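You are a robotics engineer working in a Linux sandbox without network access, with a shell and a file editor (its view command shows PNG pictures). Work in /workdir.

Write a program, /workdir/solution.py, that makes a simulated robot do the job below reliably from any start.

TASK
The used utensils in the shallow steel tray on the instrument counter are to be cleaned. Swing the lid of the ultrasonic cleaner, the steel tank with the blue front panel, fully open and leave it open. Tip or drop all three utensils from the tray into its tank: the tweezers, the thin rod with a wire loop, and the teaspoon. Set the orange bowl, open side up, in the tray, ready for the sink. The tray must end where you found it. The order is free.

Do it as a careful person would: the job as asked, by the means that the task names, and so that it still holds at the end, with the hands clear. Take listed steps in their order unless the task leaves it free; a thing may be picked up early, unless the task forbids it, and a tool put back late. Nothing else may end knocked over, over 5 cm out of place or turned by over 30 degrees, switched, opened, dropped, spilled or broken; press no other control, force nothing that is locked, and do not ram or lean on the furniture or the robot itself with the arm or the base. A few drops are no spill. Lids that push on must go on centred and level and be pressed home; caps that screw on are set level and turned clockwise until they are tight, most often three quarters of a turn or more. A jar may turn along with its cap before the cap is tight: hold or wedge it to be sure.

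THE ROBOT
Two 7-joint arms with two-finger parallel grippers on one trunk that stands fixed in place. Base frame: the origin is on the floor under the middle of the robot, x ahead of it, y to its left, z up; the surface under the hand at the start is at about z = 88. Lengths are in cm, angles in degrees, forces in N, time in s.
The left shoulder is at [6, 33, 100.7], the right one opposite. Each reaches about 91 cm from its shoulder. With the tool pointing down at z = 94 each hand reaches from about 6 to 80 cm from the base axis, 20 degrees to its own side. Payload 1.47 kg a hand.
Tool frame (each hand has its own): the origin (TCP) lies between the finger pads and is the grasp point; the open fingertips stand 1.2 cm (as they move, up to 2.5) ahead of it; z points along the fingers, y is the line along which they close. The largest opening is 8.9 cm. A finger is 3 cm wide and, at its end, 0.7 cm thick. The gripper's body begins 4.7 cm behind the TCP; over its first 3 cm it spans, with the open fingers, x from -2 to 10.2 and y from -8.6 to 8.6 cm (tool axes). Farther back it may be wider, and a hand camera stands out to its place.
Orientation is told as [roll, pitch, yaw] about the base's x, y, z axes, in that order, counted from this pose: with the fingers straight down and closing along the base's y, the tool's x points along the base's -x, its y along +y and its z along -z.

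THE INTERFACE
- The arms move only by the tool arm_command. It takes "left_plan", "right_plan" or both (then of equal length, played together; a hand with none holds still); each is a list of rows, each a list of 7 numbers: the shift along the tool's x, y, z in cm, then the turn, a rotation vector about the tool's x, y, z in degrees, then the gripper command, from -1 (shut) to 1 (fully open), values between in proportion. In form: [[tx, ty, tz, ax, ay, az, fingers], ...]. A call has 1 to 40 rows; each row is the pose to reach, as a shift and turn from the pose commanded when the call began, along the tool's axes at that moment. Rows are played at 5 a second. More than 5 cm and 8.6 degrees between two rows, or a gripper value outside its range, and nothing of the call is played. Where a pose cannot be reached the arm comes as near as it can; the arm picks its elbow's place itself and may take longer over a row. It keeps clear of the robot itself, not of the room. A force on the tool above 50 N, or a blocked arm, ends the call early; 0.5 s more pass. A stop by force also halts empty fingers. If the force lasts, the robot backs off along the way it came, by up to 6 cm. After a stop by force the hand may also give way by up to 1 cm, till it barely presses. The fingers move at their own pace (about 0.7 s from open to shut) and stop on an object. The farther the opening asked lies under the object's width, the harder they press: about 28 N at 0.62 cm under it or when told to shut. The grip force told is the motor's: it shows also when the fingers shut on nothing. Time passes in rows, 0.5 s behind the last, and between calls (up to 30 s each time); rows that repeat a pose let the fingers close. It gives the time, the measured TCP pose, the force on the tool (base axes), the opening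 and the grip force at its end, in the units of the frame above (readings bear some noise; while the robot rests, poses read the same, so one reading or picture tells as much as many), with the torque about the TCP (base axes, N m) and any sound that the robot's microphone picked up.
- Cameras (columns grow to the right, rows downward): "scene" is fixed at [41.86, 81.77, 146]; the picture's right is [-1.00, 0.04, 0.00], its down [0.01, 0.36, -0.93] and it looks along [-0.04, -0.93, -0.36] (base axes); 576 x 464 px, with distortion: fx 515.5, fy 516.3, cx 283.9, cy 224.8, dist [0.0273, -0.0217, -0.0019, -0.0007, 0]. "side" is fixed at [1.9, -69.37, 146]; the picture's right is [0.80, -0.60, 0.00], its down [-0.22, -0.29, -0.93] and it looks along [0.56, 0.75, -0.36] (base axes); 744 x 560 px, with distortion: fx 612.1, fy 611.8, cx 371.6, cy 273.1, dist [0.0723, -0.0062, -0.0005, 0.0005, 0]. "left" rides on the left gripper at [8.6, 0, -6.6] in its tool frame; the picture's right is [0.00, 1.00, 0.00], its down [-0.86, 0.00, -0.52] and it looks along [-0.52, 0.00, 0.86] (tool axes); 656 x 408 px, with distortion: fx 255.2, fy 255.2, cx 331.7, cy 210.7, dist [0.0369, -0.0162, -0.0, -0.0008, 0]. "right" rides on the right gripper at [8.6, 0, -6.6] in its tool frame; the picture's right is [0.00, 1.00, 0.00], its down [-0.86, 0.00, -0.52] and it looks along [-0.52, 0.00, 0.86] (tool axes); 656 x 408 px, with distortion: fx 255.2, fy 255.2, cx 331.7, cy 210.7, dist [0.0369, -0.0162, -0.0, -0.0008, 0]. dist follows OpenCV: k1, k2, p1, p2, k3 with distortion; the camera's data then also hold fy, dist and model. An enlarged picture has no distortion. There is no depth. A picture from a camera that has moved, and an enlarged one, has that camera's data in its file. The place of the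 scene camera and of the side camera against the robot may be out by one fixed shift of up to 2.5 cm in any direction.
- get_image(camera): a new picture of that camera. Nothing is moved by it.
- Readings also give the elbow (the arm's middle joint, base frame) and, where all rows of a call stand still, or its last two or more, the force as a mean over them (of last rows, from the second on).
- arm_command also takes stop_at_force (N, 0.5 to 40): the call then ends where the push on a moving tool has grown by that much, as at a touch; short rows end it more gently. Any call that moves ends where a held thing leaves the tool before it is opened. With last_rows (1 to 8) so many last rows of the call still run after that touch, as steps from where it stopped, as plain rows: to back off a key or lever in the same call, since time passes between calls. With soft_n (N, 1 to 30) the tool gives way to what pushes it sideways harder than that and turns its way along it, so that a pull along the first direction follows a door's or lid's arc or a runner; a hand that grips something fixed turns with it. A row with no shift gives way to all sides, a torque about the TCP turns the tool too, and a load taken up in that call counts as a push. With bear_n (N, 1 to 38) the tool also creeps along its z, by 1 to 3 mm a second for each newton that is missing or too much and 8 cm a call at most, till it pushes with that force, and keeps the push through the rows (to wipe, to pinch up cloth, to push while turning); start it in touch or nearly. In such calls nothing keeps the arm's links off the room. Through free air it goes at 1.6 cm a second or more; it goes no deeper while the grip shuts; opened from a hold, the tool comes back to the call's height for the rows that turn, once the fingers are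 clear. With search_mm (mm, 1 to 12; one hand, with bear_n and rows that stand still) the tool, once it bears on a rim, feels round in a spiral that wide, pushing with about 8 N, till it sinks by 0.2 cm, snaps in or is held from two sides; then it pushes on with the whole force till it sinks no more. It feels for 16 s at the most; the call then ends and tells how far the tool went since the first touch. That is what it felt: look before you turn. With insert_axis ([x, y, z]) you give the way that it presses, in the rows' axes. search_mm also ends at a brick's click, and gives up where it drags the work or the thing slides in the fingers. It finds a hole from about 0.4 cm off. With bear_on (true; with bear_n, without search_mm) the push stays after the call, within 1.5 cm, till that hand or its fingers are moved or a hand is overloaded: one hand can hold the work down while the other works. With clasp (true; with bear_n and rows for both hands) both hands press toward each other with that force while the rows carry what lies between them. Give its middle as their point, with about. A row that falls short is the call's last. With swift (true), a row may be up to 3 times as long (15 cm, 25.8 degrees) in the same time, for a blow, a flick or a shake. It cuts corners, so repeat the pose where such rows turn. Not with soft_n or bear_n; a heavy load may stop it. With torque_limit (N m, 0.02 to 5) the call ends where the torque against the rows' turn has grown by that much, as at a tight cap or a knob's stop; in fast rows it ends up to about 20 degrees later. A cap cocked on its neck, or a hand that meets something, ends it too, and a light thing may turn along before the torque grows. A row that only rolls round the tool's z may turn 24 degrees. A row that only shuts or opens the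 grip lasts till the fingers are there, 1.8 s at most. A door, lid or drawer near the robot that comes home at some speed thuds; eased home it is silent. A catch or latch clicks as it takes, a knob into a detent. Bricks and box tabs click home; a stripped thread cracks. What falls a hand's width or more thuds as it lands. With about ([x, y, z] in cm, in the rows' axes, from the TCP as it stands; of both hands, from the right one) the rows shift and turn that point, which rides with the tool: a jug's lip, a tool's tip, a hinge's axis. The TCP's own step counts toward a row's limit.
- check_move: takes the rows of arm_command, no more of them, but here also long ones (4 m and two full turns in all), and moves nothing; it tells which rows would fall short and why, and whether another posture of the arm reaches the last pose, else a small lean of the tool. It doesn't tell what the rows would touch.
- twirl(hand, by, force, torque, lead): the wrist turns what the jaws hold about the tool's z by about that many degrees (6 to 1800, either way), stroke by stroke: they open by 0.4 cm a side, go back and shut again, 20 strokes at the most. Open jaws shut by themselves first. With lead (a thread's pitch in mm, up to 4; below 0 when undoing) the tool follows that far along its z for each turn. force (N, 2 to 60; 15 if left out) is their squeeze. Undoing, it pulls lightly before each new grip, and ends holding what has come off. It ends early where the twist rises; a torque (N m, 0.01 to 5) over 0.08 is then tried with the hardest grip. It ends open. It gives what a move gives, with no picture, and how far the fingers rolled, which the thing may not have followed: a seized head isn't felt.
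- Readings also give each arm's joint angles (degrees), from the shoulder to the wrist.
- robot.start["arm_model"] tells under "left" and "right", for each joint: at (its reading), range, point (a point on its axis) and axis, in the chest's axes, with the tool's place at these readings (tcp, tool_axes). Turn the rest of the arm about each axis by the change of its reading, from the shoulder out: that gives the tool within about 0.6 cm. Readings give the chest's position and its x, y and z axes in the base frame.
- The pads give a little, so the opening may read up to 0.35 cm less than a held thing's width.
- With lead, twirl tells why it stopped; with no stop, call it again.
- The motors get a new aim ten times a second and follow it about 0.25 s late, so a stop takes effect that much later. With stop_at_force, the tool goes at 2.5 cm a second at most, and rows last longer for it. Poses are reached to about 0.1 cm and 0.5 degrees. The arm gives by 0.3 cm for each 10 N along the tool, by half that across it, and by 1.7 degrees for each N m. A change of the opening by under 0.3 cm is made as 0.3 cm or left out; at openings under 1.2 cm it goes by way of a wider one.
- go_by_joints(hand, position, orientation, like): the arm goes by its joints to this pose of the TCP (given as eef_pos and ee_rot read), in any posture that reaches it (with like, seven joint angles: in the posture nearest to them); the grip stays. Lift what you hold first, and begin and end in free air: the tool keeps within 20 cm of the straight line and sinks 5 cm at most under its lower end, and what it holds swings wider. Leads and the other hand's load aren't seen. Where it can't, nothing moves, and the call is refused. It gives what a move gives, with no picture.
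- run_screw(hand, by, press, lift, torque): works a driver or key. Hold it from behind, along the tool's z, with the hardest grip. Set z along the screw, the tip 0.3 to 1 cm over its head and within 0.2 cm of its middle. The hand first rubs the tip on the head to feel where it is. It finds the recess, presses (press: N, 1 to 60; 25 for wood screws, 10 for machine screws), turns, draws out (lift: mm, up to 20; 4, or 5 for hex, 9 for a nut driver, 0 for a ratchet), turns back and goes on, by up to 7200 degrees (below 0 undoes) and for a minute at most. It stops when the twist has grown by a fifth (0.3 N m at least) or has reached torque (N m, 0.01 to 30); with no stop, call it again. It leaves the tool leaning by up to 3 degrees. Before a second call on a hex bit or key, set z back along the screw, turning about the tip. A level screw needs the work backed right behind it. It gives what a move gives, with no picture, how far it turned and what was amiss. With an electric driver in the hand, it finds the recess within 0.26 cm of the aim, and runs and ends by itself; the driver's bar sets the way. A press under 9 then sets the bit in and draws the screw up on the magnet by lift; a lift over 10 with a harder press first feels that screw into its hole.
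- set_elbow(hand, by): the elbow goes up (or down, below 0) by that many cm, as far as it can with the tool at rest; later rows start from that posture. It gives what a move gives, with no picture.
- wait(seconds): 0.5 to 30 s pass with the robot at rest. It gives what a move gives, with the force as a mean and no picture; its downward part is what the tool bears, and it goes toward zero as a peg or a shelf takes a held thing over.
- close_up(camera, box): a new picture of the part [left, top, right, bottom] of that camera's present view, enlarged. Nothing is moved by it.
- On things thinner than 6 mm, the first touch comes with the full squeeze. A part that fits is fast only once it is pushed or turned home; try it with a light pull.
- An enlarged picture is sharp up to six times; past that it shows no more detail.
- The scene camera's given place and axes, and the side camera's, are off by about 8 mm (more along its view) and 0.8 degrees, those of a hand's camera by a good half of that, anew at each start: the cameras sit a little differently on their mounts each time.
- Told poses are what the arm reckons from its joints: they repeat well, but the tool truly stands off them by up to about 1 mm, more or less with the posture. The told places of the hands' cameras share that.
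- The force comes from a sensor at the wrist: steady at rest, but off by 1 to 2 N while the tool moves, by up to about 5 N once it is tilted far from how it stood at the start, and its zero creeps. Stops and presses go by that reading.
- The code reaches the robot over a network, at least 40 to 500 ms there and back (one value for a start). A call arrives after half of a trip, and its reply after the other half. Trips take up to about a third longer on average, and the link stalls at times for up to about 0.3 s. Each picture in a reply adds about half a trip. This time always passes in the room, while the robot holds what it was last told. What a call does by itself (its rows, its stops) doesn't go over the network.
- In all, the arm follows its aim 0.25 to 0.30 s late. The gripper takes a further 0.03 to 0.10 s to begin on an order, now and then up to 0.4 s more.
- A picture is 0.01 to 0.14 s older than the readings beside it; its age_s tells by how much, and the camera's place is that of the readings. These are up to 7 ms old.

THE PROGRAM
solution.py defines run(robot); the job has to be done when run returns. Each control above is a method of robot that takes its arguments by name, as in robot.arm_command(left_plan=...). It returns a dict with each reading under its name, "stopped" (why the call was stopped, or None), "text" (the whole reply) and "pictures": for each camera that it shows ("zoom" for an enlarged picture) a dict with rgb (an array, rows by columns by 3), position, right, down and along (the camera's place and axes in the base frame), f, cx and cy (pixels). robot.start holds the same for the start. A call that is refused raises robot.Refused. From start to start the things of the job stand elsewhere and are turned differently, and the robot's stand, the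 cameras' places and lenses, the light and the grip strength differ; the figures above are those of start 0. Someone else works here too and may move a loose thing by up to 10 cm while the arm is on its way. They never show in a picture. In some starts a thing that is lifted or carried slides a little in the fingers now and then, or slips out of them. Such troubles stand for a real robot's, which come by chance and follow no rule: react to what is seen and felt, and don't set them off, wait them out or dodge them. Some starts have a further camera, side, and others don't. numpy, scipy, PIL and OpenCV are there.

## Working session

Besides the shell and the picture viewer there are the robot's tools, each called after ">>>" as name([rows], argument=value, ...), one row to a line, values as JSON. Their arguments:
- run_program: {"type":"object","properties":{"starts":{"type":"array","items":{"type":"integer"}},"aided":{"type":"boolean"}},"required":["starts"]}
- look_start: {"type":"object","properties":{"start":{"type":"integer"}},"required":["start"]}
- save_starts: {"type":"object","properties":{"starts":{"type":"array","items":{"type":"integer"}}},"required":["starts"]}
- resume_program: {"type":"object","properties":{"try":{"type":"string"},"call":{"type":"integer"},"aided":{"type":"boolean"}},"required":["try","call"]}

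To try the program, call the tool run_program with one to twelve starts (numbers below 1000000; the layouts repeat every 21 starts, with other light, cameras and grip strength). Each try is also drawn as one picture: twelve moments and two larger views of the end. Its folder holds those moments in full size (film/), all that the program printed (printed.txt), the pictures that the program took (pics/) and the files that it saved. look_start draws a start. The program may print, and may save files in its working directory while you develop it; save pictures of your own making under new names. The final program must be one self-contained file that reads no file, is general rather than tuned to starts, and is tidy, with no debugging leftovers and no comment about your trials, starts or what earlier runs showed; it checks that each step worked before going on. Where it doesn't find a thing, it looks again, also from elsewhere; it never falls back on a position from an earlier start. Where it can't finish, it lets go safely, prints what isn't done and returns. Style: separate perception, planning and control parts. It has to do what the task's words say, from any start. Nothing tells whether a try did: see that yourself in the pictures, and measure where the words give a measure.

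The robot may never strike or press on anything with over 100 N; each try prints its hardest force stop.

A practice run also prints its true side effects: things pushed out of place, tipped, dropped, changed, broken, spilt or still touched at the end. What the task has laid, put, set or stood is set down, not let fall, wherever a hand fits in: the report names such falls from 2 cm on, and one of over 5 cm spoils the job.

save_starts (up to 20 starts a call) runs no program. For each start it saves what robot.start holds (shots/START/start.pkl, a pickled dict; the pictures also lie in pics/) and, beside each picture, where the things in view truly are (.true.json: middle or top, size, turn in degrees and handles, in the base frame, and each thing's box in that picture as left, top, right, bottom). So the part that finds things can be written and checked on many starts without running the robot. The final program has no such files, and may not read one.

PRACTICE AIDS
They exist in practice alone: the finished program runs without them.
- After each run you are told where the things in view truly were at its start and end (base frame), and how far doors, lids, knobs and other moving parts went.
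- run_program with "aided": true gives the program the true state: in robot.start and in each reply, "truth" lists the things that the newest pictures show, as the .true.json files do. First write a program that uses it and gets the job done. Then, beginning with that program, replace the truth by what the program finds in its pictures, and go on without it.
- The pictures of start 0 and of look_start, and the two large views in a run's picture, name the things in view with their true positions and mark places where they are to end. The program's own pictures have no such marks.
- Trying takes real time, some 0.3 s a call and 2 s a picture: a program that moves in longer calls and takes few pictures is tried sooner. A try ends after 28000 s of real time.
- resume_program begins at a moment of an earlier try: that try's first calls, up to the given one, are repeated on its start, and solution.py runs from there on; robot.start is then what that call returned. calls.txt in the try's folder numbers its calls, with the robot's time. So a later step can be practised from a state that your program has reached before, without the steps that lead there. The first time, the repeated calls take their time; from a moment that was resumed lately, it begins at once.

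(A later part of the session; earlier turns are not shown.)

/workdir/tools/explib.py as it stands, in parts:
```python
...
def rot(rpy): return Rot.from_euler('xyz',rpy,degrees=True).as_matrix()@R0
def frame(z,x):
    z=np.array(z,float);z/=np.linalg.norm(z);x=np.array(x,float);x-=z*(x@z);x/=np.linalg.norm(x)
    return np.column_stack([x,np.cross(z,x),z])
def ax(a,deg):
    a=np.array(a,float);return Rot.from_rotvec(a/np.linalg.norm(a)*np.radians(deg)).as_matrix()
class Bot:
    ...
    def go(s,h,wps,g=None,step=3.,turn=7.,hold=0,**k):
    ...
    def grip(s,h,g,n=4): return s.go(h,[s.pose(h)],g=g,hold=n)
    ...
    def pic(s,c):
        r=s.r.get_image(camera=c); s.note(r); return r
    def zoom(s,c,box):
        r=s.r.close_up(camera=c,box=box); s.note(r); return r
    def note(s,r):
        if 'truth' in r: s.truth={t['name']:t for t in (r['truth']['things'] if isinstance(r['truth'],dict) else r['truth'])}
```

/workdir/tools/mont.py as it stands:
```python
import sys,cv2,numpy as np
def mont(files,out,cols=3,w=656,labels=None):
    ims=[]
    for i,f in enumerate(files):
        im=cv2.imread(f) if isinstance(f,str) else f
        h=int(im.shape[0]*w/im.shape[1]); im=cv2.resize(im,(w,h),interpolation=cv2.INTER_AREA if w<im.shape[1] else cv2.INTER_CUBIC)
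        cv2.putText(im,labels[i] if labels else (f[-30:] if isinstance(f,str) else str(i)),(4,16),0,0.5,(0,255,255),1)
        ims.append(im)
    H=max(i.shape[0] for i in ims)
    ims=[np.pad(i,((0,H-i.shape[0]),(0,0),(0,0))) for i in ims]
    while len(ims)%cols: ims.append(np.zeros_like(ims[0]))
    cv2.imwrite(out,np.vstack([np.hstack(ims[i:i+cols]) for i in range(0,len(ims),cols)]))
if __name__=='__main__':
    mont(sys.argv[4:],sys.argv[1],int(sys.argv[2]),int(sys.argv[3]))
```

>>> run_program(starts=[0], aided=true)

```text
start 0: the program ran to its end; ended at 15 s after 16 calls; force stops 0; side effects: none; picture: runs/003_start0/film.png
truly, at the start (base frame, cm): ultrasonic cleaner lid middle [57.9, -5.0, 106.5], turned to -0.0 degrees (shut 0.0, open 100.0); used tweezers middle [36.5, -5.0, 88.8], turned 93.0 degrees; ultrasonic cleaner middle [58.0, -5.0, 97.0], turned -90.0 degrees; used extractor middle [31.5, -5.0, 88.7], turned 93.0 degrees; teaspoon middle [29.5, -5.0, 89.1], turned 90.0 degrees; orange mask bowl middle [38.6, 15.1, 90.6], turned -147.0 degrees; used instrument tray middle [34.0, -5.0, 89.2], turned 90.0 degrees; ultrasonic cleaner minutes dial middle [48.7, 3.0, 93.0], turned to 0.0 degrees (shut 0.0, open 120.0); ultrasonic cleaner start button middle [49.6, -14.0, 93.0], slid to -0.0 (shut 0.0, open 0.2)
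truly, at the end (base frame, cm): ultrasonic cleaner lid middle [57.9, -5.0, 106.5], turned to -0.0 degrees (shut 0.0, open 100.0); used tweezers middle [36.5, -5.0, 88.8], turned 93.0 degrees; ultrasonic cleaner middle [58.0, -5.0, 97.0], turned -90.0 degrees; used extractor middle [31.5, -5.0, 88.7], turned 93.0 degrees; teaspoon middle [29.5, -5.0, 89.1], turned 90.0 degrees; orange mask bowl middle [38.6, 15.1, 90.6], turned -147.0 degrees; used instrument tray middle [34.0, -5.0, 89.2], turned 90.0 degrees; ultrasonic cleaner start button middle [49.6, -14.0, 93.0], slid to -0.0 (shut 0.0, open 0.2); ultrasonic cleaner minutes dial middle [48.7, 3.0, 93.0], turned to 0.0 degrees (shut 0.0, open 120.0); tweezers pouch middle [41.0, 39.0, 88.5], turned -90.0 degrees; measuring jug middle [64.6, 20.6, 95.5], turned -170.0 degrees
truly, parts that move: ultrasonic cleaner lid turns from 0 (shut) to 100 (open) degrees: -0 at the start, -0 to -0 on the way, -0 at the end; ultrasonic cleaner minutes dial turns from 0 (shut) to 120 (open) degrees: 0 at the start, 0 to 0 on the way, 0 at the end; ultrasonic cleaner start button slides from 0 (shut) to 2 (open) mm: -0 at the start, -0 to -0 on the way, -0 at the end
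0.9992,  0.0407,  0.    ]), 'down': array([ 0.0147,  0.36  , -0.9328]), 'along': array([-0.038 , -0.9321, -0.3603]), 'f': 1191.5, 'cx': 204.5, 'cy': 287.0, 'age_s': 0.033, 'rgb': (461, 576, 3)}
t 14.2 right [33.97, -7.98, 104.03] [-0.3, 0.0, -89.8] [0.1, -0.1, 0.3] [0.02, 0.01, 0.0] 0.0 23.2 [40.5, -20.0, 1.0, 124.9, 0.6, 75.4, -48.9] None [] []
{'stopped': None, 'text': 'right hand would fall short: row 2 (row 2: the arm is stretched; short by 71.4 cm and 0.0 degrees; no clear posture reaches the last pose from here)', 'right hand would fall short': 'row 2 (row 2: the arm is stretched; short by 71.4 cm and 0.0 degrees; no clear posture reaches the last pose from here)', 'truth': [{'name': 'ultrasonic cleaner lid', 'centre': [57.9, -5.0, 106.5], 'handles': [[53.0, -5.0, 108.7]], 'moves': 'turns', 'axis': [0.0, 1.0, 0.0], 'pivot': [66.5, -5.0, 106.6], 'now': -0.0, 'shut_open': [0.0, 100.0]}, {'name': 'used tweezers', 'centre': [36.5, -5.0, 88.8], 'size': [9.6, 1.0, 0.8], 'yaw': 93.0, 'tilt': 0, 'foot_top_z': [88.4, 89.2]}, {'name': 'ultrasonic cleaner', 'centre': [58.0, -5.0, 97.0], 'size': [26.6, 16.6, 18.0], 'yaw': -90.0, 'tilt': 0, 'foot_top_z': [88.0, 106.0]}, {'name': 'used extractor', 'centre': [31.5, -5.0, 88.7], 'size': [12.0, 0.6, 0.6], 'yaw': 93.0, 'tilt': 0, 'foot_top_z': [88.4, 89.0]}, {'name': 'teaspoon', 'centre': [29.5, -5.0, 89.1], 'size': [14.0, 2.9, 1.4], 'yaw': 90.0, 'tilt': 0, 'foot_top_z': [88.4, 89.8], 'handles': [[29.5, -6.9, 89.1]]}, {'name': 'orange mask bowl', 'centre': [38.6, 15.1, 90.6], 'size': [11.6, 11.3, 5.3], 'yaw': -147.0, 'tilt': 0, 'foot_top_z': [88.0, 93.3]}, {'name': 'used instrument tray', 'centre': [34.0, -5.0, 89.2], 'size': [20.0, 13.0, 2.5], 'yaw': 90.0, 'tilt': 0, 'foot_top_z': [88.0, 90.5]}, {'name': 'ultrasonic cleaner start button',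 'centre': [49.6, -14.0, 93.0], 'handles': [[49.2, -14.0, 93.0]], 'moves': 'slides', 'axis': [1.0, 0.0, 0.0], 'now': -0.0, 'shut_open': [0.0, 0.2]}, {'name': 'ultrasonic cleaner minutes dial', 'centre': [48.7, 3.0, 93.0], 'handles': [[48.5, 3.0, 93.0]], 'moves': 'turns', 'axis': [1.0, 0.0, 0.0], 'pivot': [49.7, 3.0, 93.0], 'now': 0.0, 'shut_open': [0.0, 120.0]}, {'name': 'tweezers pouch', 'centre': [41.0, 39.0, 88.5], 'size': [9.0, 19.0, 1.0], 'yaw': -90.0, 'tilt': 0, 'foot_top_z': [88.0, 88.9]}, {'name': 'measuring jug', 'centre': [64.6, 20.6, 95.5], 'size': [16.9, 11.7, 15.0], 'yaw': -170.0, 'tilt': 0, 'foot_top_z': [88.0, 103.0], 'handles': [[57.3, 19.3, 97.0]]}], 'pictures': {}}
```

```bash
cd /workdir; ls runs/003_start0 runs/003_start0/*/; cat runs/003_start0/calls.txt; cut -c1-600 runs/003_start0/printed.txt
```

```text
runs/003_start0:
calls.txt
film
film.png
pics
printed.txt
solution.py

runs/003_start0/film/:
00_0s.png
01_0s.png
02_7s.png
03_7s.png
04_7s.png
05_7s.png
06_12s.png
07_12s.png
08_12s.png
09_12s.png
10_15s.png
11_15s.png

runs/003_start0/pics/:
000_left.json
000_left.png
000_right.json
000_right.png
000_scene.json
000_scene.png
000_side.json
000_side.png
003_right.json
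003_right.png
004_zoom.json
004_zoom.png
007_right.json
007_right.png
008_scene.json
008_scene.png
011_right.json
011_right.png
012_zoom.json
012_zoom.png
013_scene.json
013_scene.png
014_zoom.json
014_zoom.png
016_zoom.json
016_zoom.png
017_zoom.json
017_zoom.png
1 2.0 s arm_command
2 4.2 s arm_command
3 4.3 s get_image
4 4.4 s close_up
5 6.8 s arm_command
6 6.9 s get_image
7 7.0 s get_image
8 12.0 s arm_command
9 12.1 s get_image
10 12.2 s close_up
11 12.3 s get_image
12 12.4 s close_up
13 14.2 s arm_command
14 14.3 s close_up
15 14.4 s close_up
16 14.5 s check_move
/workdir/runs/003_start0 <class 'list'> [{'name': 'ultrasonic cleaner lid', 'centre': [57.9, -5.0, 106.5], 'handles': [[53.0, -5.0, 108.7]], 'moves': 'turns', 'axis': [0.0, 1.0, 0.0], 'pivot': [66.5, -5.0, 106.6], 'now': -0.0, 'shut_open': [0.0, 100.0]}, {'name': 'used tweezers', 'centre': [36.5, -5.0, 88.8], 'size': [9.6, 1.0, 0.8], 'yaw': 93.0, 'tilt': 0, 'foot_top_z': [88.4, 89.2]}, {'name': 'ultrasonic cleaner', 'centre': [58.0, -5.0, 97.0], 'size': [26.6, 16.6, 18.0], 'yaw': -90.0, 'tilt': 0, 'foot_top_z': [88.0, 106.0]}, {'name': 'used extractor', 'centre': [31.5, -5.0, 88.7], 'size': [1
t 2.0 left [25.0, 30.01, 124.96] [-0.2, -0.1, 0.1] [0.3, -0.5, -0.3] [0.08, 0.07, 0.0] 8.88 0.0 [41.0, -42.3, -12.1, 101.2, -9.3, 119.9, -152.5] None [] []
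t: 2.0
left_eef_pos: [25.0, 30.01, 124.96]
left_ee_rot: [-0.2, -0.1, 0.1]
left_ft_force: [0.3, -0.5, -0.3]
left_wrist_torque: [0.08, 0.07, 0.0]
left_finger_gap: 8.88
left_finger_force: 0.0
left_joint angles: [41.0, -42.3, -12.1, 101.2, -9.3, 119.9, -152.5]
left_elbow: [-5.28, 44.32, 125.81]
right_eef_pos: [27.36, -16.64, 131.07]
right_ee_rot: [0.0, 0.0, 0.0]
right_ft_force: [-0.1, 0.2, 0.0]
right_wrist_torque: [-0.03, -0.03, 0.0]
right_finger_gap: 8.88
right_finger_force: 0.1
right_joint angles: [50.8, -19.4, -7.9, 74.9, -3.2, 124.4, -138.5]
right_elbow: [3.5, -37.2, 130.1]
left joints allow a turn about the tool's z of: [110.0, -360.0]
chest position: [0.0, 0.01, 100.7]
chest axes: [[1.0, 0.0, 0.0], [0.0, 1.0, 0.0], [0.0, 0.0, 1.0]]
t 4.2 right [39.99, -5.03, 118.05] [0.0, 0.1, 0.0] [0.0, -0.3, 0.1] [0.05, 0.0, 0.0] 8.88 0.0 [49.7, -3.2, -9.7, 85.1, -0.5, 98.1, -140.1] None [] []
taken dict_keys(['stopped', 'text', 'taken', 'truth', 'pictures'])
2.95 times; it has an f, cx and cy of its own {'position': array([ 31.37,  -5.  , 124.5 ]), 'right': array([ 2.e-04,  1.e+00, -1.e-03]), 'down': array([8.569e-01, 4.000e-04, 5.156e-01]), 'along': array([ 0.5156, -0.001 , -0.8569]), 'f': 752.2, 'cx': 332.6, 'cy': 178.5, 'age_s': 0.042, 'rgb': (412, 656, 3)}
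t 6.8 right [38.01, -4.99, 111.92] [-0.1, -60.2, 0.0] [0.2, 0.2, 0.0] [-0.02, -0.01, -0.02] 3.0 0.0 [42.7, -35.1, 14.4, 142.9, -57.4, 48.3, -91.4] None [] []
t 12.0 right [33.97, -7.97, 104.03] [-0.3, 0.0, -90.0] [0.1, 0.0, 0.1] [0.0, 0.01, 0.0] 1.99 0.2 [40.5, -20.0, 1.0, 124.8, 0.6, 75.4, -48.7] None [] []
2.31 times; it has an f, cx and cy of its own {'position': array([ 41.86,  81.77, 146.  ]), 'right': array([-0.9992,  0.0407,  0.    ]), 'down': array([ 0.0147,  0.36  , -0.9328]), 'along': array([-0.038 , -0.9321, -0.3603]), 'f': 1191.5, 'cx': 204.5, 'cy': 287.0, 'age_s': 0.033, 'rgb': (461, 576, 3)}
t 14.2 right [33.97, -7.98, 104.03] [-0.3, 0.0, -89.8] [0.1, -0.1, 0.3] [0.02, 0.01, 0.0] 0.0 23.2 [40.5, -20.0, 1.0, 124.9, 0.6, 75.4, -48.9] None [] []
{'stopped': None, 'text': 'right hand would fall short: row 2 (row 2: the arm is stretched; short by 71.4 cm and 0.0 degrees; no clear posture reaches the last pose from here)', 'right hand would fall short': 'row 2 (row 2: the arm is stretched; short by 71.4 cm and 0.0 degrees; no clear posture reaches the last pose from here)', 'truth': [{'name': 'ultrasonic cleaner lid', 'centre': [57.9, -5.0, 106.5], 'handles': [[53.0, -5.0, 108.7]], 'moves': 'turns', 'axis': [0.0, 1.0, 0.0], 'pivot': [66.5, -5.0, 106.6], 'now': -0.0, 'shut_open': [0.0, 100.0]}, {'name': 'used tweezers', 'centre': [36.5, -
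```

View /workdir/runs/003_start0/film.png

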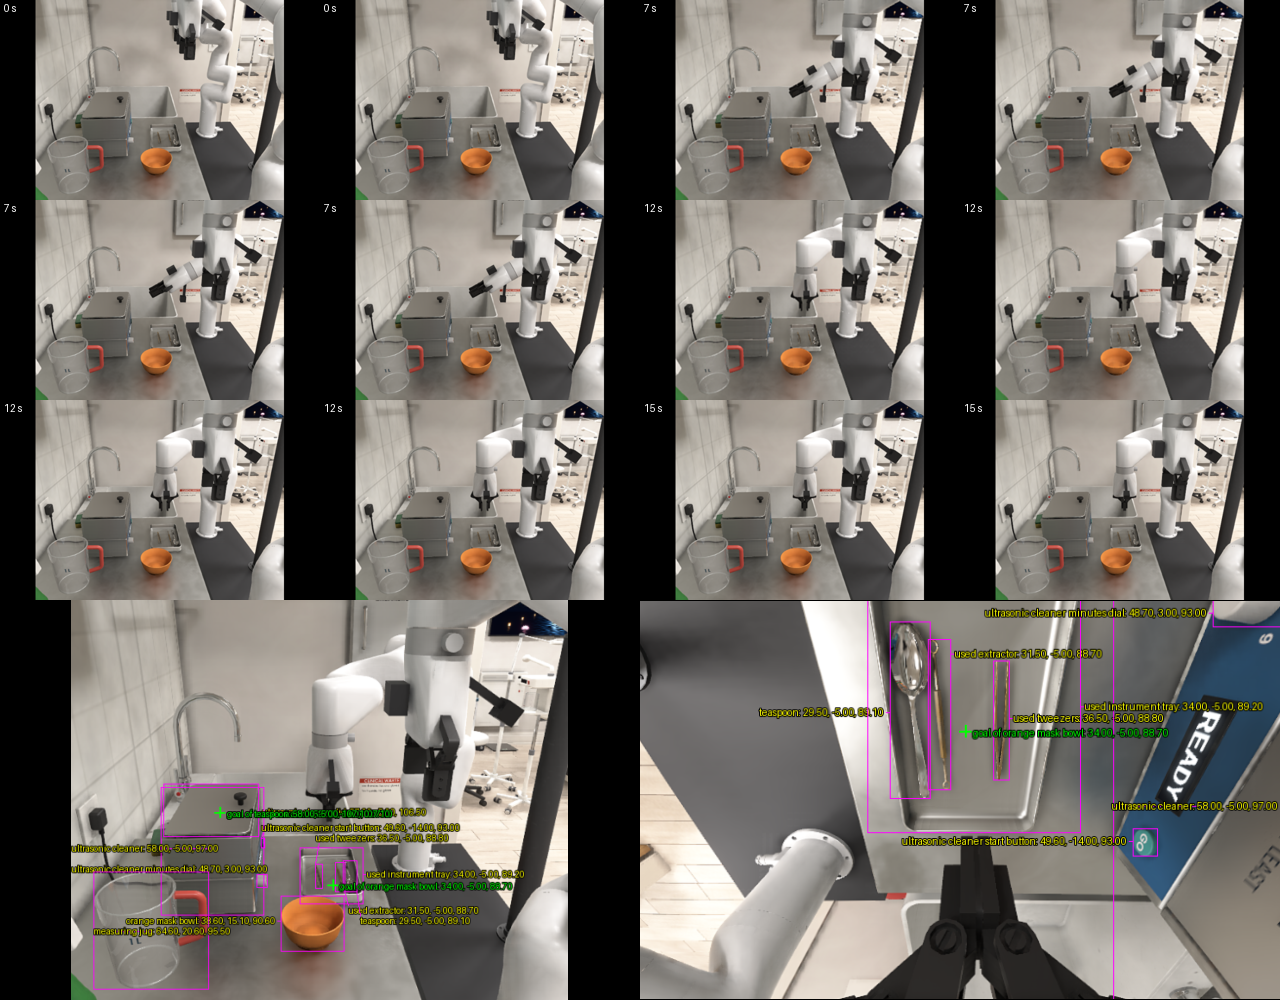

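```bash
cd /workdir; R=runs/003_start0/pics; python3 tools/mont.py v/m1.png 3 656 $R/003_right.png $R/004_zoom.png $R/007_right.png $R/011_right.png $R/012_zoom.png $R/008_scene.png $R/014_zoom.png $R/016_zoom.png $R/017_zoom.png
```

```text
(no output)
```

View /workdir/v/m1.png

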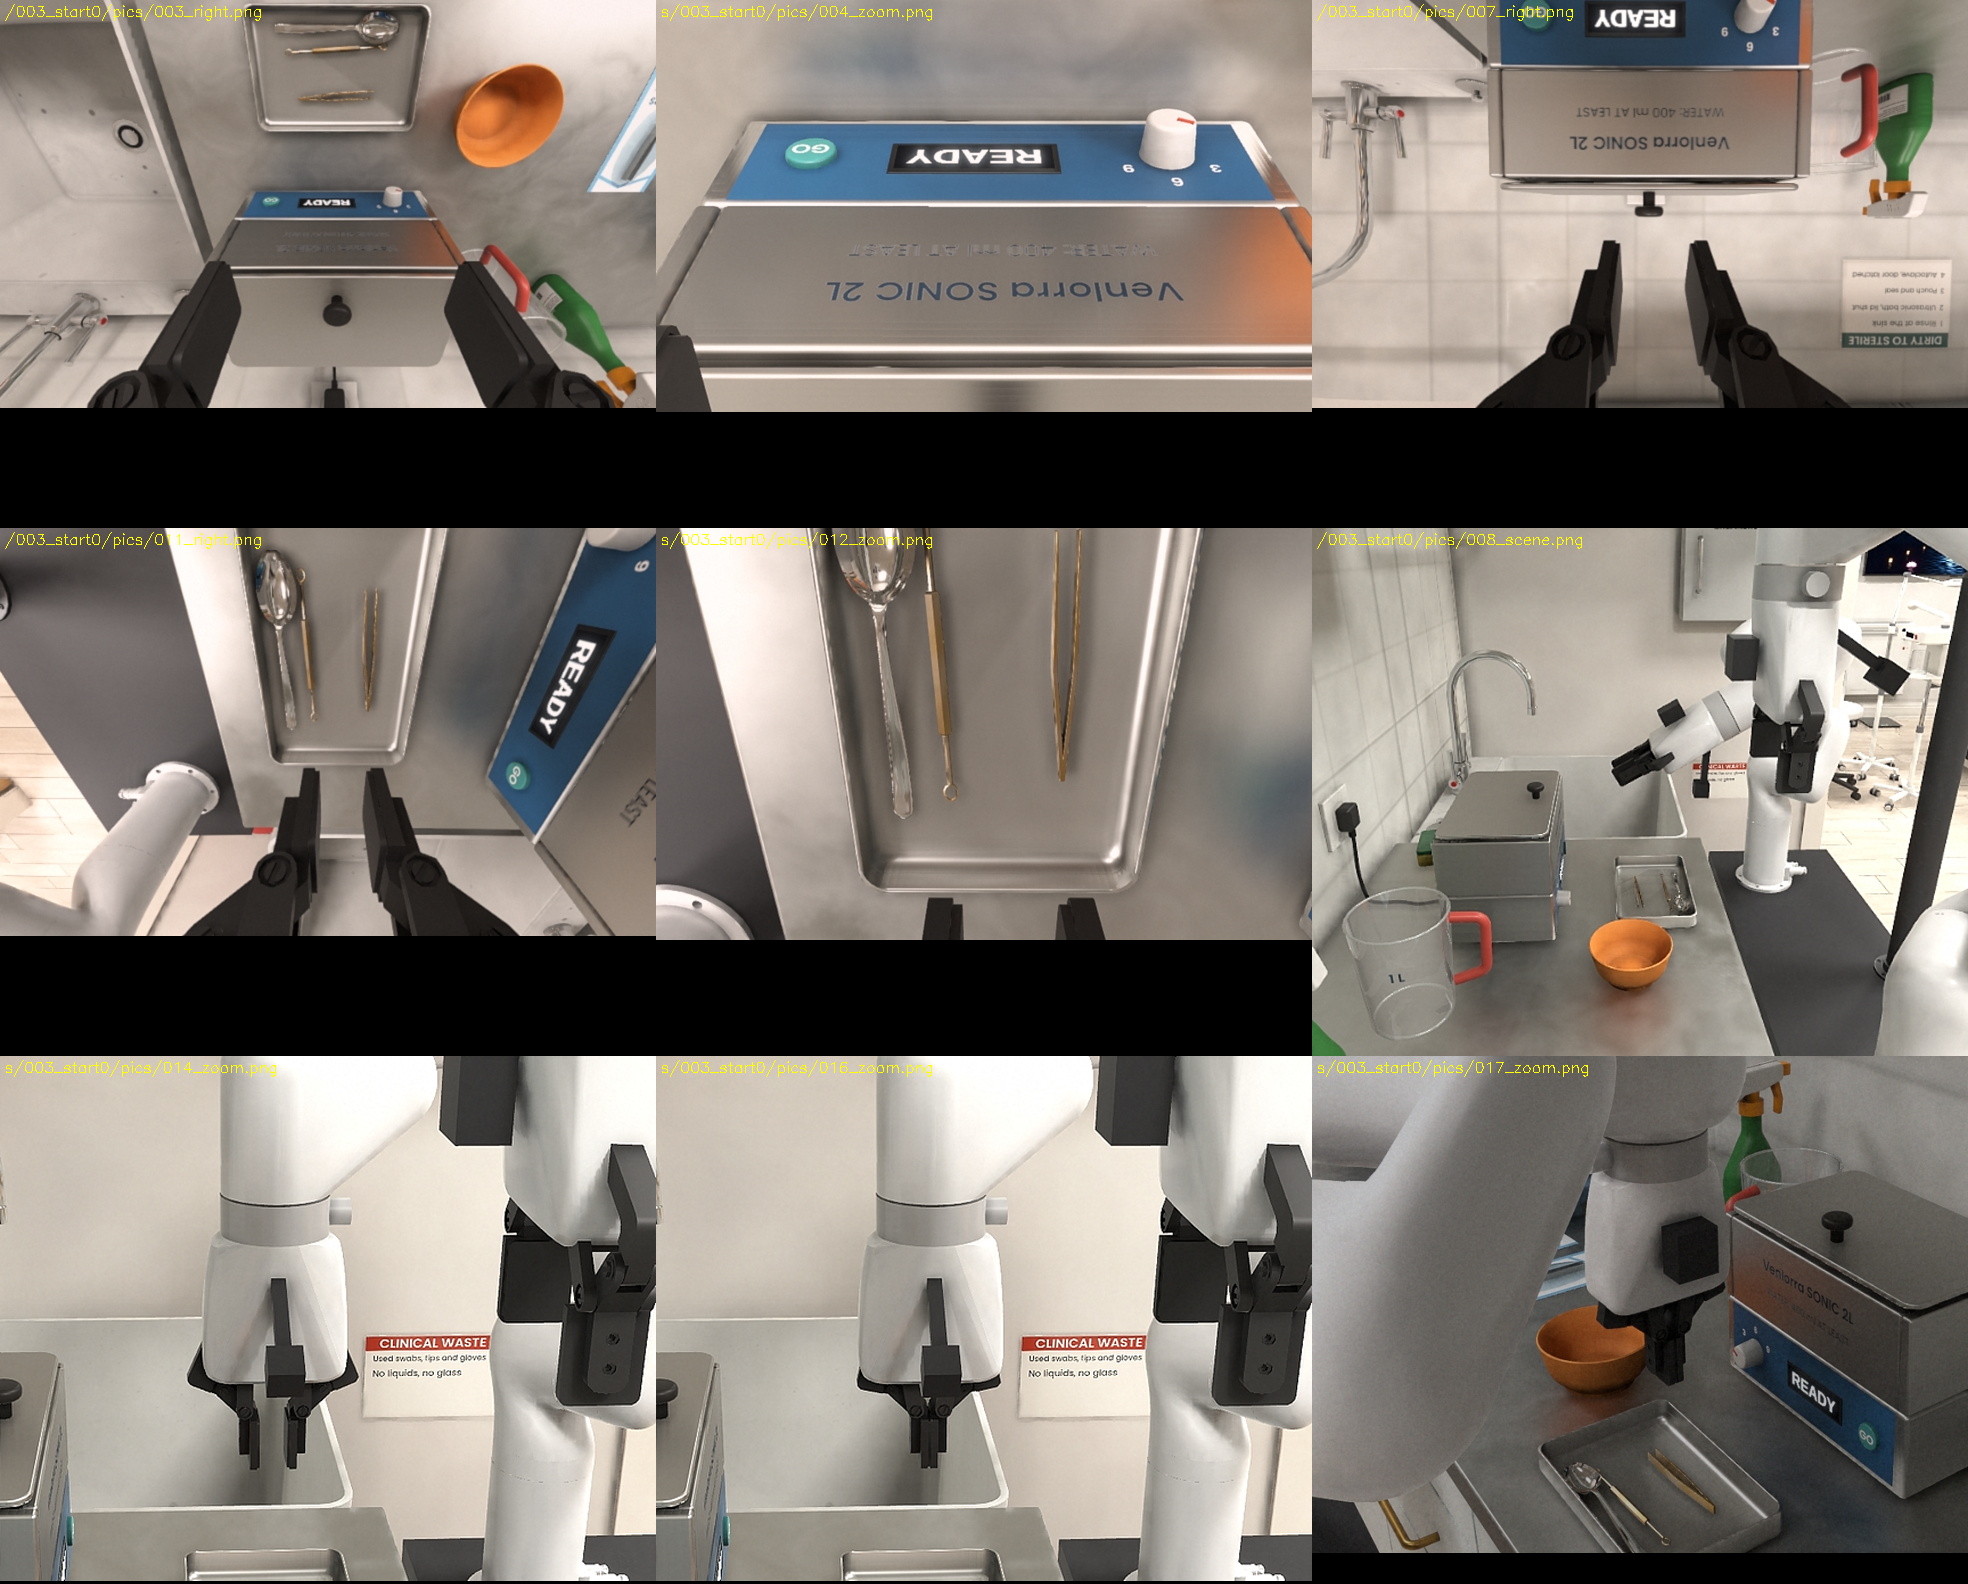

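```bash
cd /workdir; cat > solution.py <<'E'
import sys;sys.path.insert(0,'/workdir/tools')
from explib import *
def run(robot):
    b=Bot(robot);b.note(robot.start)
    L=b.truth['ultrasonic cleaner lid'];piv=np.array(L['pivot']);a=np.array(L['axis']);K=np.array(L['handles'][0])
    back=np.cross(a,[0,0,1.])
    def pose(th,phi,off=0):
        k=piv+ax(a,th)@(K-piv)
        z=np.sin(np.radians(phi))*back-np.cos(np.radians(phi))*np.array([0,0,1.])
        R=frame(z,-back*np.cos(np.radians(phi))-np.sin(np.radians(phi))*np.array([0,0,1.]))
        return k-R@[0.5,0,1.4+off],R
    def lid():
        r=b.pic('scene');print('LID',b.truth['ultrasonic cleaner lid']['now'])
    h='right'
    b.go('left',[([20,35,125],rot([0,0,0]))])
    b.go(h,[pose(0,55,8)],g=5)
    b.go(h,[pose(0,55)],step=1,stop_at_force=8)
    b.zoom('right',[230,170,430,330])
    b.grip(h,0)
    b.zoom('scene',[120,130,300,280])
    for t0,t1 in((0,10),(10,25),(25,45)):
        b.go(h,[pose(t,55-t) for t in range(t0,t1+1,5)],hold=2)
        print('LID',[t['now'] for t in b.last['truth'] if 'lid' in t['name']])
    b.zoom('scene',[100,100,300,280])
    b.grip(h,5)
    lid()
    robot.wait(seconds=2);lid()
E
```

```text
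(no output)
```

>>> run_program(starts=[0,1,2], aided=true)

```text
start 0: the program ran to its end; ended at 21 s after 14 calls; force stops 0; side effects: none; picture: runs/004_start0/film.png
truly, at the start (base frame, cm): ultrasonic cleaner lid middle [57.9, -5.0, 106.5], turned to -0.0 degrees (shut 0.0, open 100.0); used tweezers middle [36.5, -5.0, 88.8], turned 93.0 degrees; ultrasonic cleaner middle [58.0, -5.0, 97.0], turned -90.0 degrees; used extractor middle [31.5, -5.0, 88.7], turned 93.0 degrees; teaspoon middle [29.5, -5.0, 89.1], turned 90.0 degrees; orange mask bowl middle [38.6, 15.1, 90.6], turned -147.0 degrees; used instrument tray middle [34.0, -5.0, 89.2], turned 90.0 degrees; ultrasonic cleaner minutes dial middle [48.7, 3.0, 93.0], turned to 0.0 degrees (shut 0.0, open 120.0); ultrasonic cleaner start button middle [49.6, -14.0, 93.0], slid to -0.0 (shut 0.0, open 0.2)
truly, at the end (base frame, cm): ultrasonic cleaner lid middle [57.9, -5.0, 106.5], turned to -0.0 degrees (shut 0.0, open 100.0); used tweezers middle [36.5, -5.0, 88.8], turned 93.0 degrees; ultrasonic cleaner middle [58.0, -5.0, 97.0], turned -90.0 degrees; used extractor middle [31.5, -5.0, 88.7], turned 93.0 degrees; teaspoon middle [29.5, -5.0, 89.1], turned 90.0 degrees; orange mask bowl middle [38.6, 15.1, 90.6], turned -147.0 degrees; used instrument tray middle [34.0, -5.0, 89.2], turned 90.0 degrees; ultrasonic cleaner plug middle [83.8, -5.0, 104.0], turned -90.0 degrees; ultrasonic cleaner start button middle [49.6, -14.0, 93.0], slid to -0.0 (shut 0.0, open 0.2); ultrasonic cleaner minutes dial middle [48.7, 3.0, 93.0], turned to 0.0 degrees (shut 0.0, open 120.0); ultrasonic cleaner cord middle [77.4, -4.8, 91.3]; measuring jug middle [64.6, 20.6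, 95.5], turned -170.0 degrees; sponge middle [75.0, -22.0, 89.6]; tweezers pouch middle [41.0, 39.0, 88.5], turned -90.0 degrees
truly, parts that move: ultrasonic cleaner lid turns from 0 (shut) to 100 (open) degrees: -0 at the start, -0 to 44.8 on the way, -0 at the end; ultrasonic cleaner minutes dial turns from 0 (shut) to 120 (open) degrees: 0 at the start, 0 to 0 on the way, 0 at the end; ultrasonic cleaner start button slides from 0 (shut) to 2 (open) mm: -0 at the start, -0 to -0 on the way, -0 at the end
t 2.4 left [19.99, 35.0, 124.96] [-0.1, 0.0, 0.1] [0.0, 0.3, -0.2] [-0.05, 0.0, 0.0] 8.88 0.0 [41.9, -51.6, -12.6, 103.1, -12.3, 127.0, -153.5] None [] []
t 5.2 right [45.57, -4.94, 114.47] [0.2, -54.7, -0.3] [0.3, 0.2, -0.2] [-0.02, -0.02, -0.02] 5.0 0.2 [39.4, -24.7, 6.9, 130.9, -52.9, 44.1, -103.3] None [] []
t 9.0 right [52.15, -5.06, 109.97] [0.1, -55.3, 0.2] [0.1, 0.2, -0.1] [-0.02, -0.03, -0.02] 5.0 0.1 [34.1, -13.8, 4.0, 128.3, -62.5, 33.7, -97.3] None [] []
t 11.1 right [52.18, -4.98, 109.96] [0.0, -55.3, 0.6] [0.6, 2.8, 0.0] [-0.08, -0.03, -0.15] 2.75 27.4 [34.1, -13.8, 4.0, 128.3, -62.6, 33.5, -97.5] None [] []
t 12.7 right [52.9, -4.97, 112.17] [-0.3, -44.8, -0.2] [1.1, 3.5, -1.7] [-0.01, 0.05, -0.02] 2.75 28.3 [37.8, -11.1, 0.7, 119.1, -41.1, 42.3, -117.5] None [] []
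LID [9.0]
t 14.5 right [54.88, -4.98, 115.66] [0.0, -29.8, 0.2] [-0.4, 3.0, -1.7] [0.02, 0.07, -0.04] 2.75 27.8 [39.0, -2.0, -3.1, 98.0, -19.6, 60.5, -138.1] None [] []
LID [24.8]
t 16.5 right [58.67, -4.97, 119.08] [0.1, -9.9, -0.2] [-0.1, 2.5, -2.9] [0.07, 0.09, 0.02] 2.75 27.5 [32.6, 27.7, -4.7, 44.3, -2.5, 99.3, -151.8] None [] []
LID [44.8]
t 18.4 right [58.69, -5.13, 119.33] [0.1, -10.4, -0.2] [0.0, -0.1, 0.0] [0.01, -0.01, 0.01] 5.0 0.1 [32.6, 27.1, -4.7, 45.0, -2.8, 98.8, -151.9] None [('heard', 'thud')] []
LID -0.0
LID -0.0

start 1: the program ran to its end; ended at 22 s after 14 calls; force stops 0; side effects: none; picture: runs/004_start1/film.png
truly, at the start (base frame, cm): ultrasonic cleaner lid middle [61.7, -8.7, 106.5], turned to -0.0 degrees (shut 0.0, open 100.0); used tweezers middle [41.5, -5.0, 88.8], turned 93.0 degrees; ultrasonic cleaner middle [61.8, -8.7, 97.0], turned -97.0 degrees; used extractor middle [36.5, -5.0, 88.7], turned 93.0 degrees; teaspoon middle [34.5, -5.0, 89.1], turned 90.0 degrees; orange mask bowl middle [35.1, 15.5, 90.6], turned 47.0 degrees; used instrument tray middle [39.0, -5.0, 89.2], turned 90.0 degrees; ultrasonic cleaner start button middle [52.4, -16.7, 93.0], slid to -0.0 (shut 0.0, open 0.2); ultrasonic cleaner minutes dial middle [53.4, 0.3, 93.0], turned to 0.0 degrees (shut 0.0, open 120.0)
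truly, at the end (base frame, cm): ultrasonic cleaner lid middle [61.7, -8.7, 106.5], turned to -0.0 degrees (shut 0.0, open 100.0); used tweezers middle [41.5, -5.0, 88.8], turned 93.0 degrees; ultrasonic cleaner middle [61.8, -8.7, 97.0], turned -97.0 degrees; used extractor middle [36.5, -5.0, 88.7], turned 93.0 degrees; teaspoon middle [34.5, -5.0, 89.1], turned 90.0 degrees; orange mask bowl middle [35.1, 15.5, 90.6], turned 47.0 degrees; used instrument tray middle [39.0, -5.0, 89.2], turned 90.0 degrees; ultrasonic cleaner start button middle [52.4, -16.7, 93.0], slid to -0.0 (shut 0.0, open 0.2); ultrasonic cleaner minutes dial middle [53.4, 0.3, 93.0], turned to 0.0 degrees (shut 0.0, open 120.0); ultrasonic cleaner plug middle [88.8, -5.0, 104.0], turned -90.0 degrees; ultrasonic cleaner cord middle [81.3, -7.3, 91.5]; sponge middle [80.0, -22.0, 89.6]; measuring jug middle [69.6, 20.6, 95.5], turned -170.0 degrees
truly, parts that move: ultrasonic cleaner lid turns from 0 (shut) to 100 (open) degrees: -0 at the start, -0 to 43.9 on the way, -0 at the end; ultrasonic cleaner start button slides from 0 (shut) to 2 (open) mm: -0 at the start, -0 to -0 on the way, -0 at the end; ultrasonic cleaner minutes dial turns from 0 (shut) to 120 (open) degrees: 0 at the start, 0 to 0 on the way, 0 at the end
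t 2.8 left [20.03, 34.93, 124.97] [-0.1, 0.1, 0.0] [0.0, -0.4, -0.1] [0.05, -0.01, 0.01] 8.89 0.1 [37.5, -50.7, -11.8, 103.2, -11.2, 126.4, -156.7] None [] []
t 5.5 right [49.37, -7.25, 114.49] [0.1, -54.8, -6.4] [0.1, -0.1, 0.2] [0.02, -0.05, 0.03] 4.99 0.1 [25.3, -21.0, 14.9, 127.4, -50.7, 43.0, -103.4] None [] []
t 9.3 right [56.01, -8.04, 109.94] [0.2, -54.8, -6.5] [0.1, -0.2, 0.2] [0.02, -0.04, 0.03] 4.99 0.0 [20.4, -9.7, 13.0, 123.9, -60.5, 34.9, -97.2] None [] []
t 11.6 right [55.99, -8.03, 109.96] [0.1, -54.8, -6.5] [0.4, -0.5, 0.1] [0.11, -0.05, 0.25] 2.77 28.4 [20.4, -9.8, 13.0, 123.9, -60.5, 34.9, -97.2] None [] []
t 13.3 right [56.71, -8.1, 112.25] [-0.2, -45.1, -6.0] [-0.8, 0.9, -2.1] [-0.02, 0.09, 0.07] 2.77 27.8 [22.9, -7.5, 10.2, 115.4, -40.1, 42.1, -117.3] None [] []
LID [9.4]
t 15.2 right [58.66, -8.34, 115.72] [-0.2, -30.1, -6.2] [-1.7, 0.4, -1.3] [-0.04, 0.05, 0.13] 2.77 27.8 [23.2, 2.1, 8.3, 93.3, -20.9, 61.8, -136.1] None [] []
LID [25.0]
t 17.2 right [62.22, -8.76, 118.95] [0.3, -10.1, -6.6] [-1.4, 0.7, -0.9] [0.03, 0.1, -0.06] 2.77 28.5 [24.3, 42.0, 6.2, 19.7, -10.3, 109.7, -149.1] None [] []
LID [43.9]
t 19.3 right [62.28, -8.75, 118.93] [0.3, -10.1, -6.6] [0.0, 0.0, 0.2] [-0.01, -0.01, 0.0] 4.99 0.0 [24.2, 41.4, 6.2, 20.8, -10.2, 109.1, -149.0] None [('heard', 'thud')] []
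LID -0.0
LID -0.0

start 2: the program ran to its end; ended at 23 s after 14 calls; force stops 0; side effects: none; picture: runs/004_start2/film.png
truly, at the start (base frame, cm): ultrasonic cleaner lid middle [57.6, -2.3, 106.5], turned to -0.0 degrees (shut 0.0, open 100.0); used tweezers middle [36.5, -5.0, 88.8], turned 93.0 degrees; ultrasonic cleaner middle [57.7, -2.3, 97.0], turned -82.0 degrees; used extractor middle [31.5, -5.0, 88.7], turned 93.0 degrees; teaspoon middle [29.5, -5.0, 89.1], turned 90.0 degrees; orange mask bowl middle [32.8, 16.6, 90.6], turned -11.0 degrees; used instrument tray middle [34.0, -5.0, 89.2], turned 90.0 degrees; ultrasonic cleaner minutes dial middle [47.4, 4.4, 93.0], turned to 0.0 degrees (shut 0.0, open 120.0); ultrasonic cleaner start button middle [50.6, -12.3, 93.0], slid to -0.0 (shut 0.0, open 0.2)
truly, at the end (base frame, cm): ultrasonic cleaner lid middle [57.6, -2.3, 106.5], turned to -0.0 degrees (shut 0.0, open 100.0); used tweezers middle [36.5, -5.0, 88.8], turned 93.0 degrees; ultrasonic cleaner middle [57.7, -2.3, 97.0], turned -82.0 degrees; used extractor middle [31.5, -5.0, 88.7], turned 93.0 degrees; teaspoon middle [29.5, -5.0, 89.1], turned 90.0 degrees; orange mask bowl middle [32.8, 16.6, 90.6], turned -11.0 degrees; used instrument tray middle [34.0, -5.0, 89.2], turned 90.0 degrees; ultrasonic cleaner plug middle [83.8, -5.0, 104.0], turned -90.0 degrees; ultrasonic cleaner start button middle [50.6, -12.3, 93.0], slid to -0.0 (shut 0.0, open 0.2); ultrasonic cleaner minutes dial middle [47.4, 4.4, 93.0], turned to 0.0 degrees (shut 0.0, open 120.0); ultrasonic cleaner cord middle [77.0, -2.7, 91.4]; measuring jug middle [64.6, 20.6, 95.5], turned -170.0 degrees; sponge middle [75.0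, -22.0, 89.6]; tweezers pouch middle [41.0, 39.0, 88.5], turned -90.0 degrees
truly, parts that move: ultrasonic cleaner lid turns from 0 (shut) to 100 (open) degrees: -0 at the start, -0 to 44.7 on the way, -0 at the end; ultrasonic cleaner minutes dial turns from 0 (shut) to 120 (open) degrees: 0 at the start, 0 to 0 on the way, 0 at the end; ultrasonic cleaner start button slides from 0 (shut) to 2 (open) mm: -0 at the start, -0 to -0 on the way, -0 at the end
t 2.5 left [19.93, 35.02, 124.94] [0.0, -0.1, 0.1] [0.0, 0.3, -0.1] [-0.05, 0.0, 0.01] 8.88 0.0 [37.6, -51.0, -11.7, 103.4, -11.4, 126.3, -156.6] None [] []
t 5.2 right [45.41, -3.87, 114.47] [0.1, -54.9, 7.5] [0.1, -0.3, -0.1] [0.01, -0.04, 0.02] 5.01 0.1 [26.1, -27.4, 15.4, 134.4, -43.5, 31.7, -115.4] None [] []
t 9.1 right [51.84, -3.01, 109.91] [0.2, -54.9, 7.5] [-0.1, -0.1, -0.2] [0.0, -0.06, 0.0] 5.01 0.0 [18.3, -14.3, 17.2, 129.6, -56.2, 23.6, -106.0] None [] []
t 11.5 right [51.82, -3.05, 110.03] [0.2, -55.0, 7.0] [0.7, -1.9, 2.6] [0.0, -0.14, 0.0] 2.77 28.4 [18.3, -14.3, 17.5, 129.4, -56.4, 24.3, -105.5] None [] []
t 13.4 right [52.51, -2.97, 112.08] [-0.6, -44.6, 7.9] [-3.4, -4.1, -0.9] [-0.17, 0.07, 0.06] 2.77 27.9 [24.8, -11.4, 12.4, 120.6, -33.5, 35.3, -128.3] None [] []
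LID [8.2]
t 15.4 right [54.61, -2.69, 115.81] [-0.1, -30.0, 7.6] [-2.8, -4.0, -0.7] [-0.15, 0.09, -0.04] 2.77 27.6 [26.9, -1.3, 9.8, 97.6, -16.6, 58.1, -145.2] None [] []
LID [25.0]
t 17.5 right [58.34, -2.2, 119.16] [0.1, -10.2, 7.5] [-2.0, -4.1, 0.0] [-0.2, 0.07, 0.04] 2.77 27.6 [28.3, 32.2, 9.3, 37.0, -9.9, 101.8, -154.6] None [] []
LID [44.6]
t 20.1 right [58.35, -2.2, 119.16] [0.1, -10.2, 7.5] [-0.1, -0.1, -0.1] [0.03, -0.02, 0.01] 5.01 0.0 [28.2, 32.0, 9.4, 37.4, -9.8, 101.6, -154.6] None [] []
LID -0.0
LID -0.0
```

```bash
cd /workdir; cat > solution.py <<'E'
import sys;sys.path.insert(0,'/workdir/tools')
from explib import *
def proj(p,X):
    d=np.array(X)-p['position'];z=d@p['along'];return p['cx']+p['f']*(d@p['right'])/z,p['cy']+p['f']*(d@p['down'])/z
def run(robot):
    b=Bot(robot);b.note(robot.start)
    h='right'
    b.go('left',[([20,35,125],rot([0,0,0]))])
    def look(cam,X,R,w=55):
        b.go(h,[(np.array(cam)-R@[8.6,0,-6.6],R)])
        p=b.pic(h)['pictures'][h]
        for x in X:
            u,v=proj(p,x);b.zoom(h,[int(u-w),int(v-w*.62),int(u+w),int(v+w*.62)])
    b.go(h,[([35,-30,120],rot([0,0,0]))])
    R=rot([0,-60,90-0.01]); R=ax([0,0,1],60)@rot([0,-60,0])
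    b.go(h,[([42,-30,120],ax([0,0,1],30)@rot([0,-40,0]))])
    look([49,-36,106.3],[[50,-17,106.3],[66,-17,106.3]],ax([0,0,1],40)@rot([0,-60,0]))
    b.go(h,[([38,-20,118],rot([0,-50,0]))])
    look([36,-17.5,106.3],[[50,-17,106.3],[53,-5,108]],rot([0,-60,0]))
    b.go(h,[([38,-5,120],rot([0,-10,0]))])
    look([49.5,-10,125],[[50,-17,106.3],[53,-5,108]],rot([0,0,0]))
E
```

```text
(no output)
```

>>> run_program(starts=[0], aided=true)

```text
start 0: the program crashed; ended at 9 s after 6 calls; force stops 0; side effects: none; picture: runs/005_start0/film.png
truly, at the start (base frame, cm): ultrasonic cleaner lid middle [57.9, -5.0, 106.5], turned to -0.0 degrees (shut 0.0, open 100.0); used tweezers middle [36.5, -5.0, 88.8], turned 93.0 degrees; ultrasonic cleaner middle [58.0, -5.0, 97.0], turned -90.0 degrees; used extractor middle [31.5, -5.0, 88.7], turned 93.0 degrees; teaspoon middle [29.5, -5.0, 89.1], turned 90.0 degrees; orange mask bowl middle [38.6, 15.1, 90.6], turned -147.0 degrees; used instrument tray middle [34.0, -5.0, 89.2], turned 90.0 degrees; ultrasonic cleaner minutes dial middle [48.7, 3.0, 93.0], turned to 0.0 degrees (shut 0.0, open 120.0); ultrasonic cleaner start button middle [49.6, -14.0, 93.0], slid to -0.0 (shut 0.0, open 0.2)
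truly, at the end (base frame, cm): ultrasonic cleaner lid middle [57.9, -5.0, 106.5], turned to -0.0 degrees (shut 0.0, open 100.0); used tweezers middle [36.5, -5.0, 88.8], turned 93.0 degrees; ultrasonic cleaner middle [58.0, -5.0, 97.0], turned -90.0 degrees; used extractor middle [31.5, -5.0, 88.7], turned 93.0 degrees; teaspoon middle [29.5, -5.0, 89.1], turned 90.0 degrees; orange mask bowl middle [38.6, 15.1, 90.6], turned -147.0 degrees; used instrument tray middle [34.0, -5.0, 89.2], turned 90.0 degrees; ultrasonic cleaner start button middle [49.6, -14.0, 93.0], slid to -0.0 (shut 0.0, open 0.2); sponge middle [75.0, -22.0, 89.6]; tap spout middle [70.7, -59.0, 113.0], turned to 0.0 degrees (shut 0.0, open 60.0); plug middle [78.2, -37.0, 87.3], turned -90.0 degrees; hot tap middle [78.5, -52.6, 93.1], turned to 0.0 degrees (shut 0.0, open 85.0); ultrasonic cleaner plug middle [83.8, -5.0, 104.0], turned -90.0 degrees; ultrasonic cleaner cord middle [77.4, -4.8, 91.3]; ultrasonic cleaner minutes dial middle [48.7, 3.0, 93.0], turned to 0.0 degrees (shut 0.0, open 120.0); tweezers pouch middle [41.0, 39.0, 88.5], turned -90.0 degrees
truly, parts that move: ultrasonic cleaner lid turns from 0 (shut) to 100 (open) degrees: -0 at the start, -0 to -0 on the way, -0 at the end; ultrasonic cleaner minutes dial turns from 0 (shut) to 120 (open) degrees: 0 at the start, 0 to 0 on the way, 0 at the end; ultrasonic cleaner start button slides from 0 (shut) to 2 (open) mm: -0 at the start, -0 to -0 on the way, -0 at the end; tap spout turns from 0 (shut) to 60 (open) degrees: 0 at the start, 0 to 0 on the way, 0 at the end; hot tap turns from 0 (shut) to 85 (open) degrees: 0 at the start, 0 to 0 on the way, 0 at the end
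t 2.4 left [19.99, 35.0, 124.96] [-0.1, 0.0, 0.1] [0.0, 0.3, -0.2] [-0.05, 0.0, 0.0] 8.88 0.0 [41.9, -51.6, -12.6, 103.1, -12.3, 127.0, -153.5] None [] []
t 4.4 right [34.94, -29.96, 120.03] [0.0, 0.1, 0.1] [0.1, 0.1, -0.1] [-0.02, 0.0, 0.0] 8.88 0.0 [46.8, -33.8, -23.4, 104.6, -13.3, 106.6, -156.9] None [] []
t 6.8 right [42.07, -30.03, 119.96] [-0.1, -40.0, 30.1] [0.3, -0.1, -0.2] [0.01, 0.0, 0.02] 8.88 0.0 [71.4, -71.0, -33.5, 129.2, -43.7, 74.8, -167.3] None [] []
t 8.7 right [56.7, -29.6, 110.48] [0.3, -59.9, 39.7] [0.5, -0.1, -0.1] [0.02, 0.0, 0.04] 8.88 0.1 [88.9, -92.0, -63.4, 132.1, -77.1, 51.1, -175.4] None [] []
Traceback (most recent call last):
  File "solution.py", line 17, in run
    look([49,-36,106.3],[[50,-17,106.3],[66,-17,106.3]],ax([0,0,1],40)@rot([0,-60,0]))
    ~~~~^^^^^^^^^^^^^^^^^^^^^^^^^^^^^^^^^^^^^^^^^^^^^^^^^^^^^^^^^^^^^^^^^^^^^^^^^^^^^^
  File "solution.py", line 13, in look
    u,v=proj(p,x);b.zoom(h,[int(u-w),int(v-w*.62),int(u+w),int(v+w*.62)])
                  ~~~~~~^^^^^^^^^^^^^^^^^^^^^^^^^^^^^^^^^^^^^^^^^^^^^^^^^
  File "/workdir/tools/explib.py", line 40, in zoom
    r=s.r.close_up(camera=c,box=box); s.note(r); return r
Refused: 661 is not a number from 0 to 656
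```

```bash
cd /workdir; sed -i 's/\[\[50,-17,106.3\],\[66,-17,106.3\]\]/[[50,-17,106.3],[56,-17,106.3]]/' solution.py; sed -i 's/def zoom(s,c,box):/def zoom(s,c,box):\n        box=[int(np.clip(v,0,m)) for v,m in zip(box,[656,408,656,408] if c in("left","right") else [999]*4)]/' tools/explib.py
```

```text
(no output)
```

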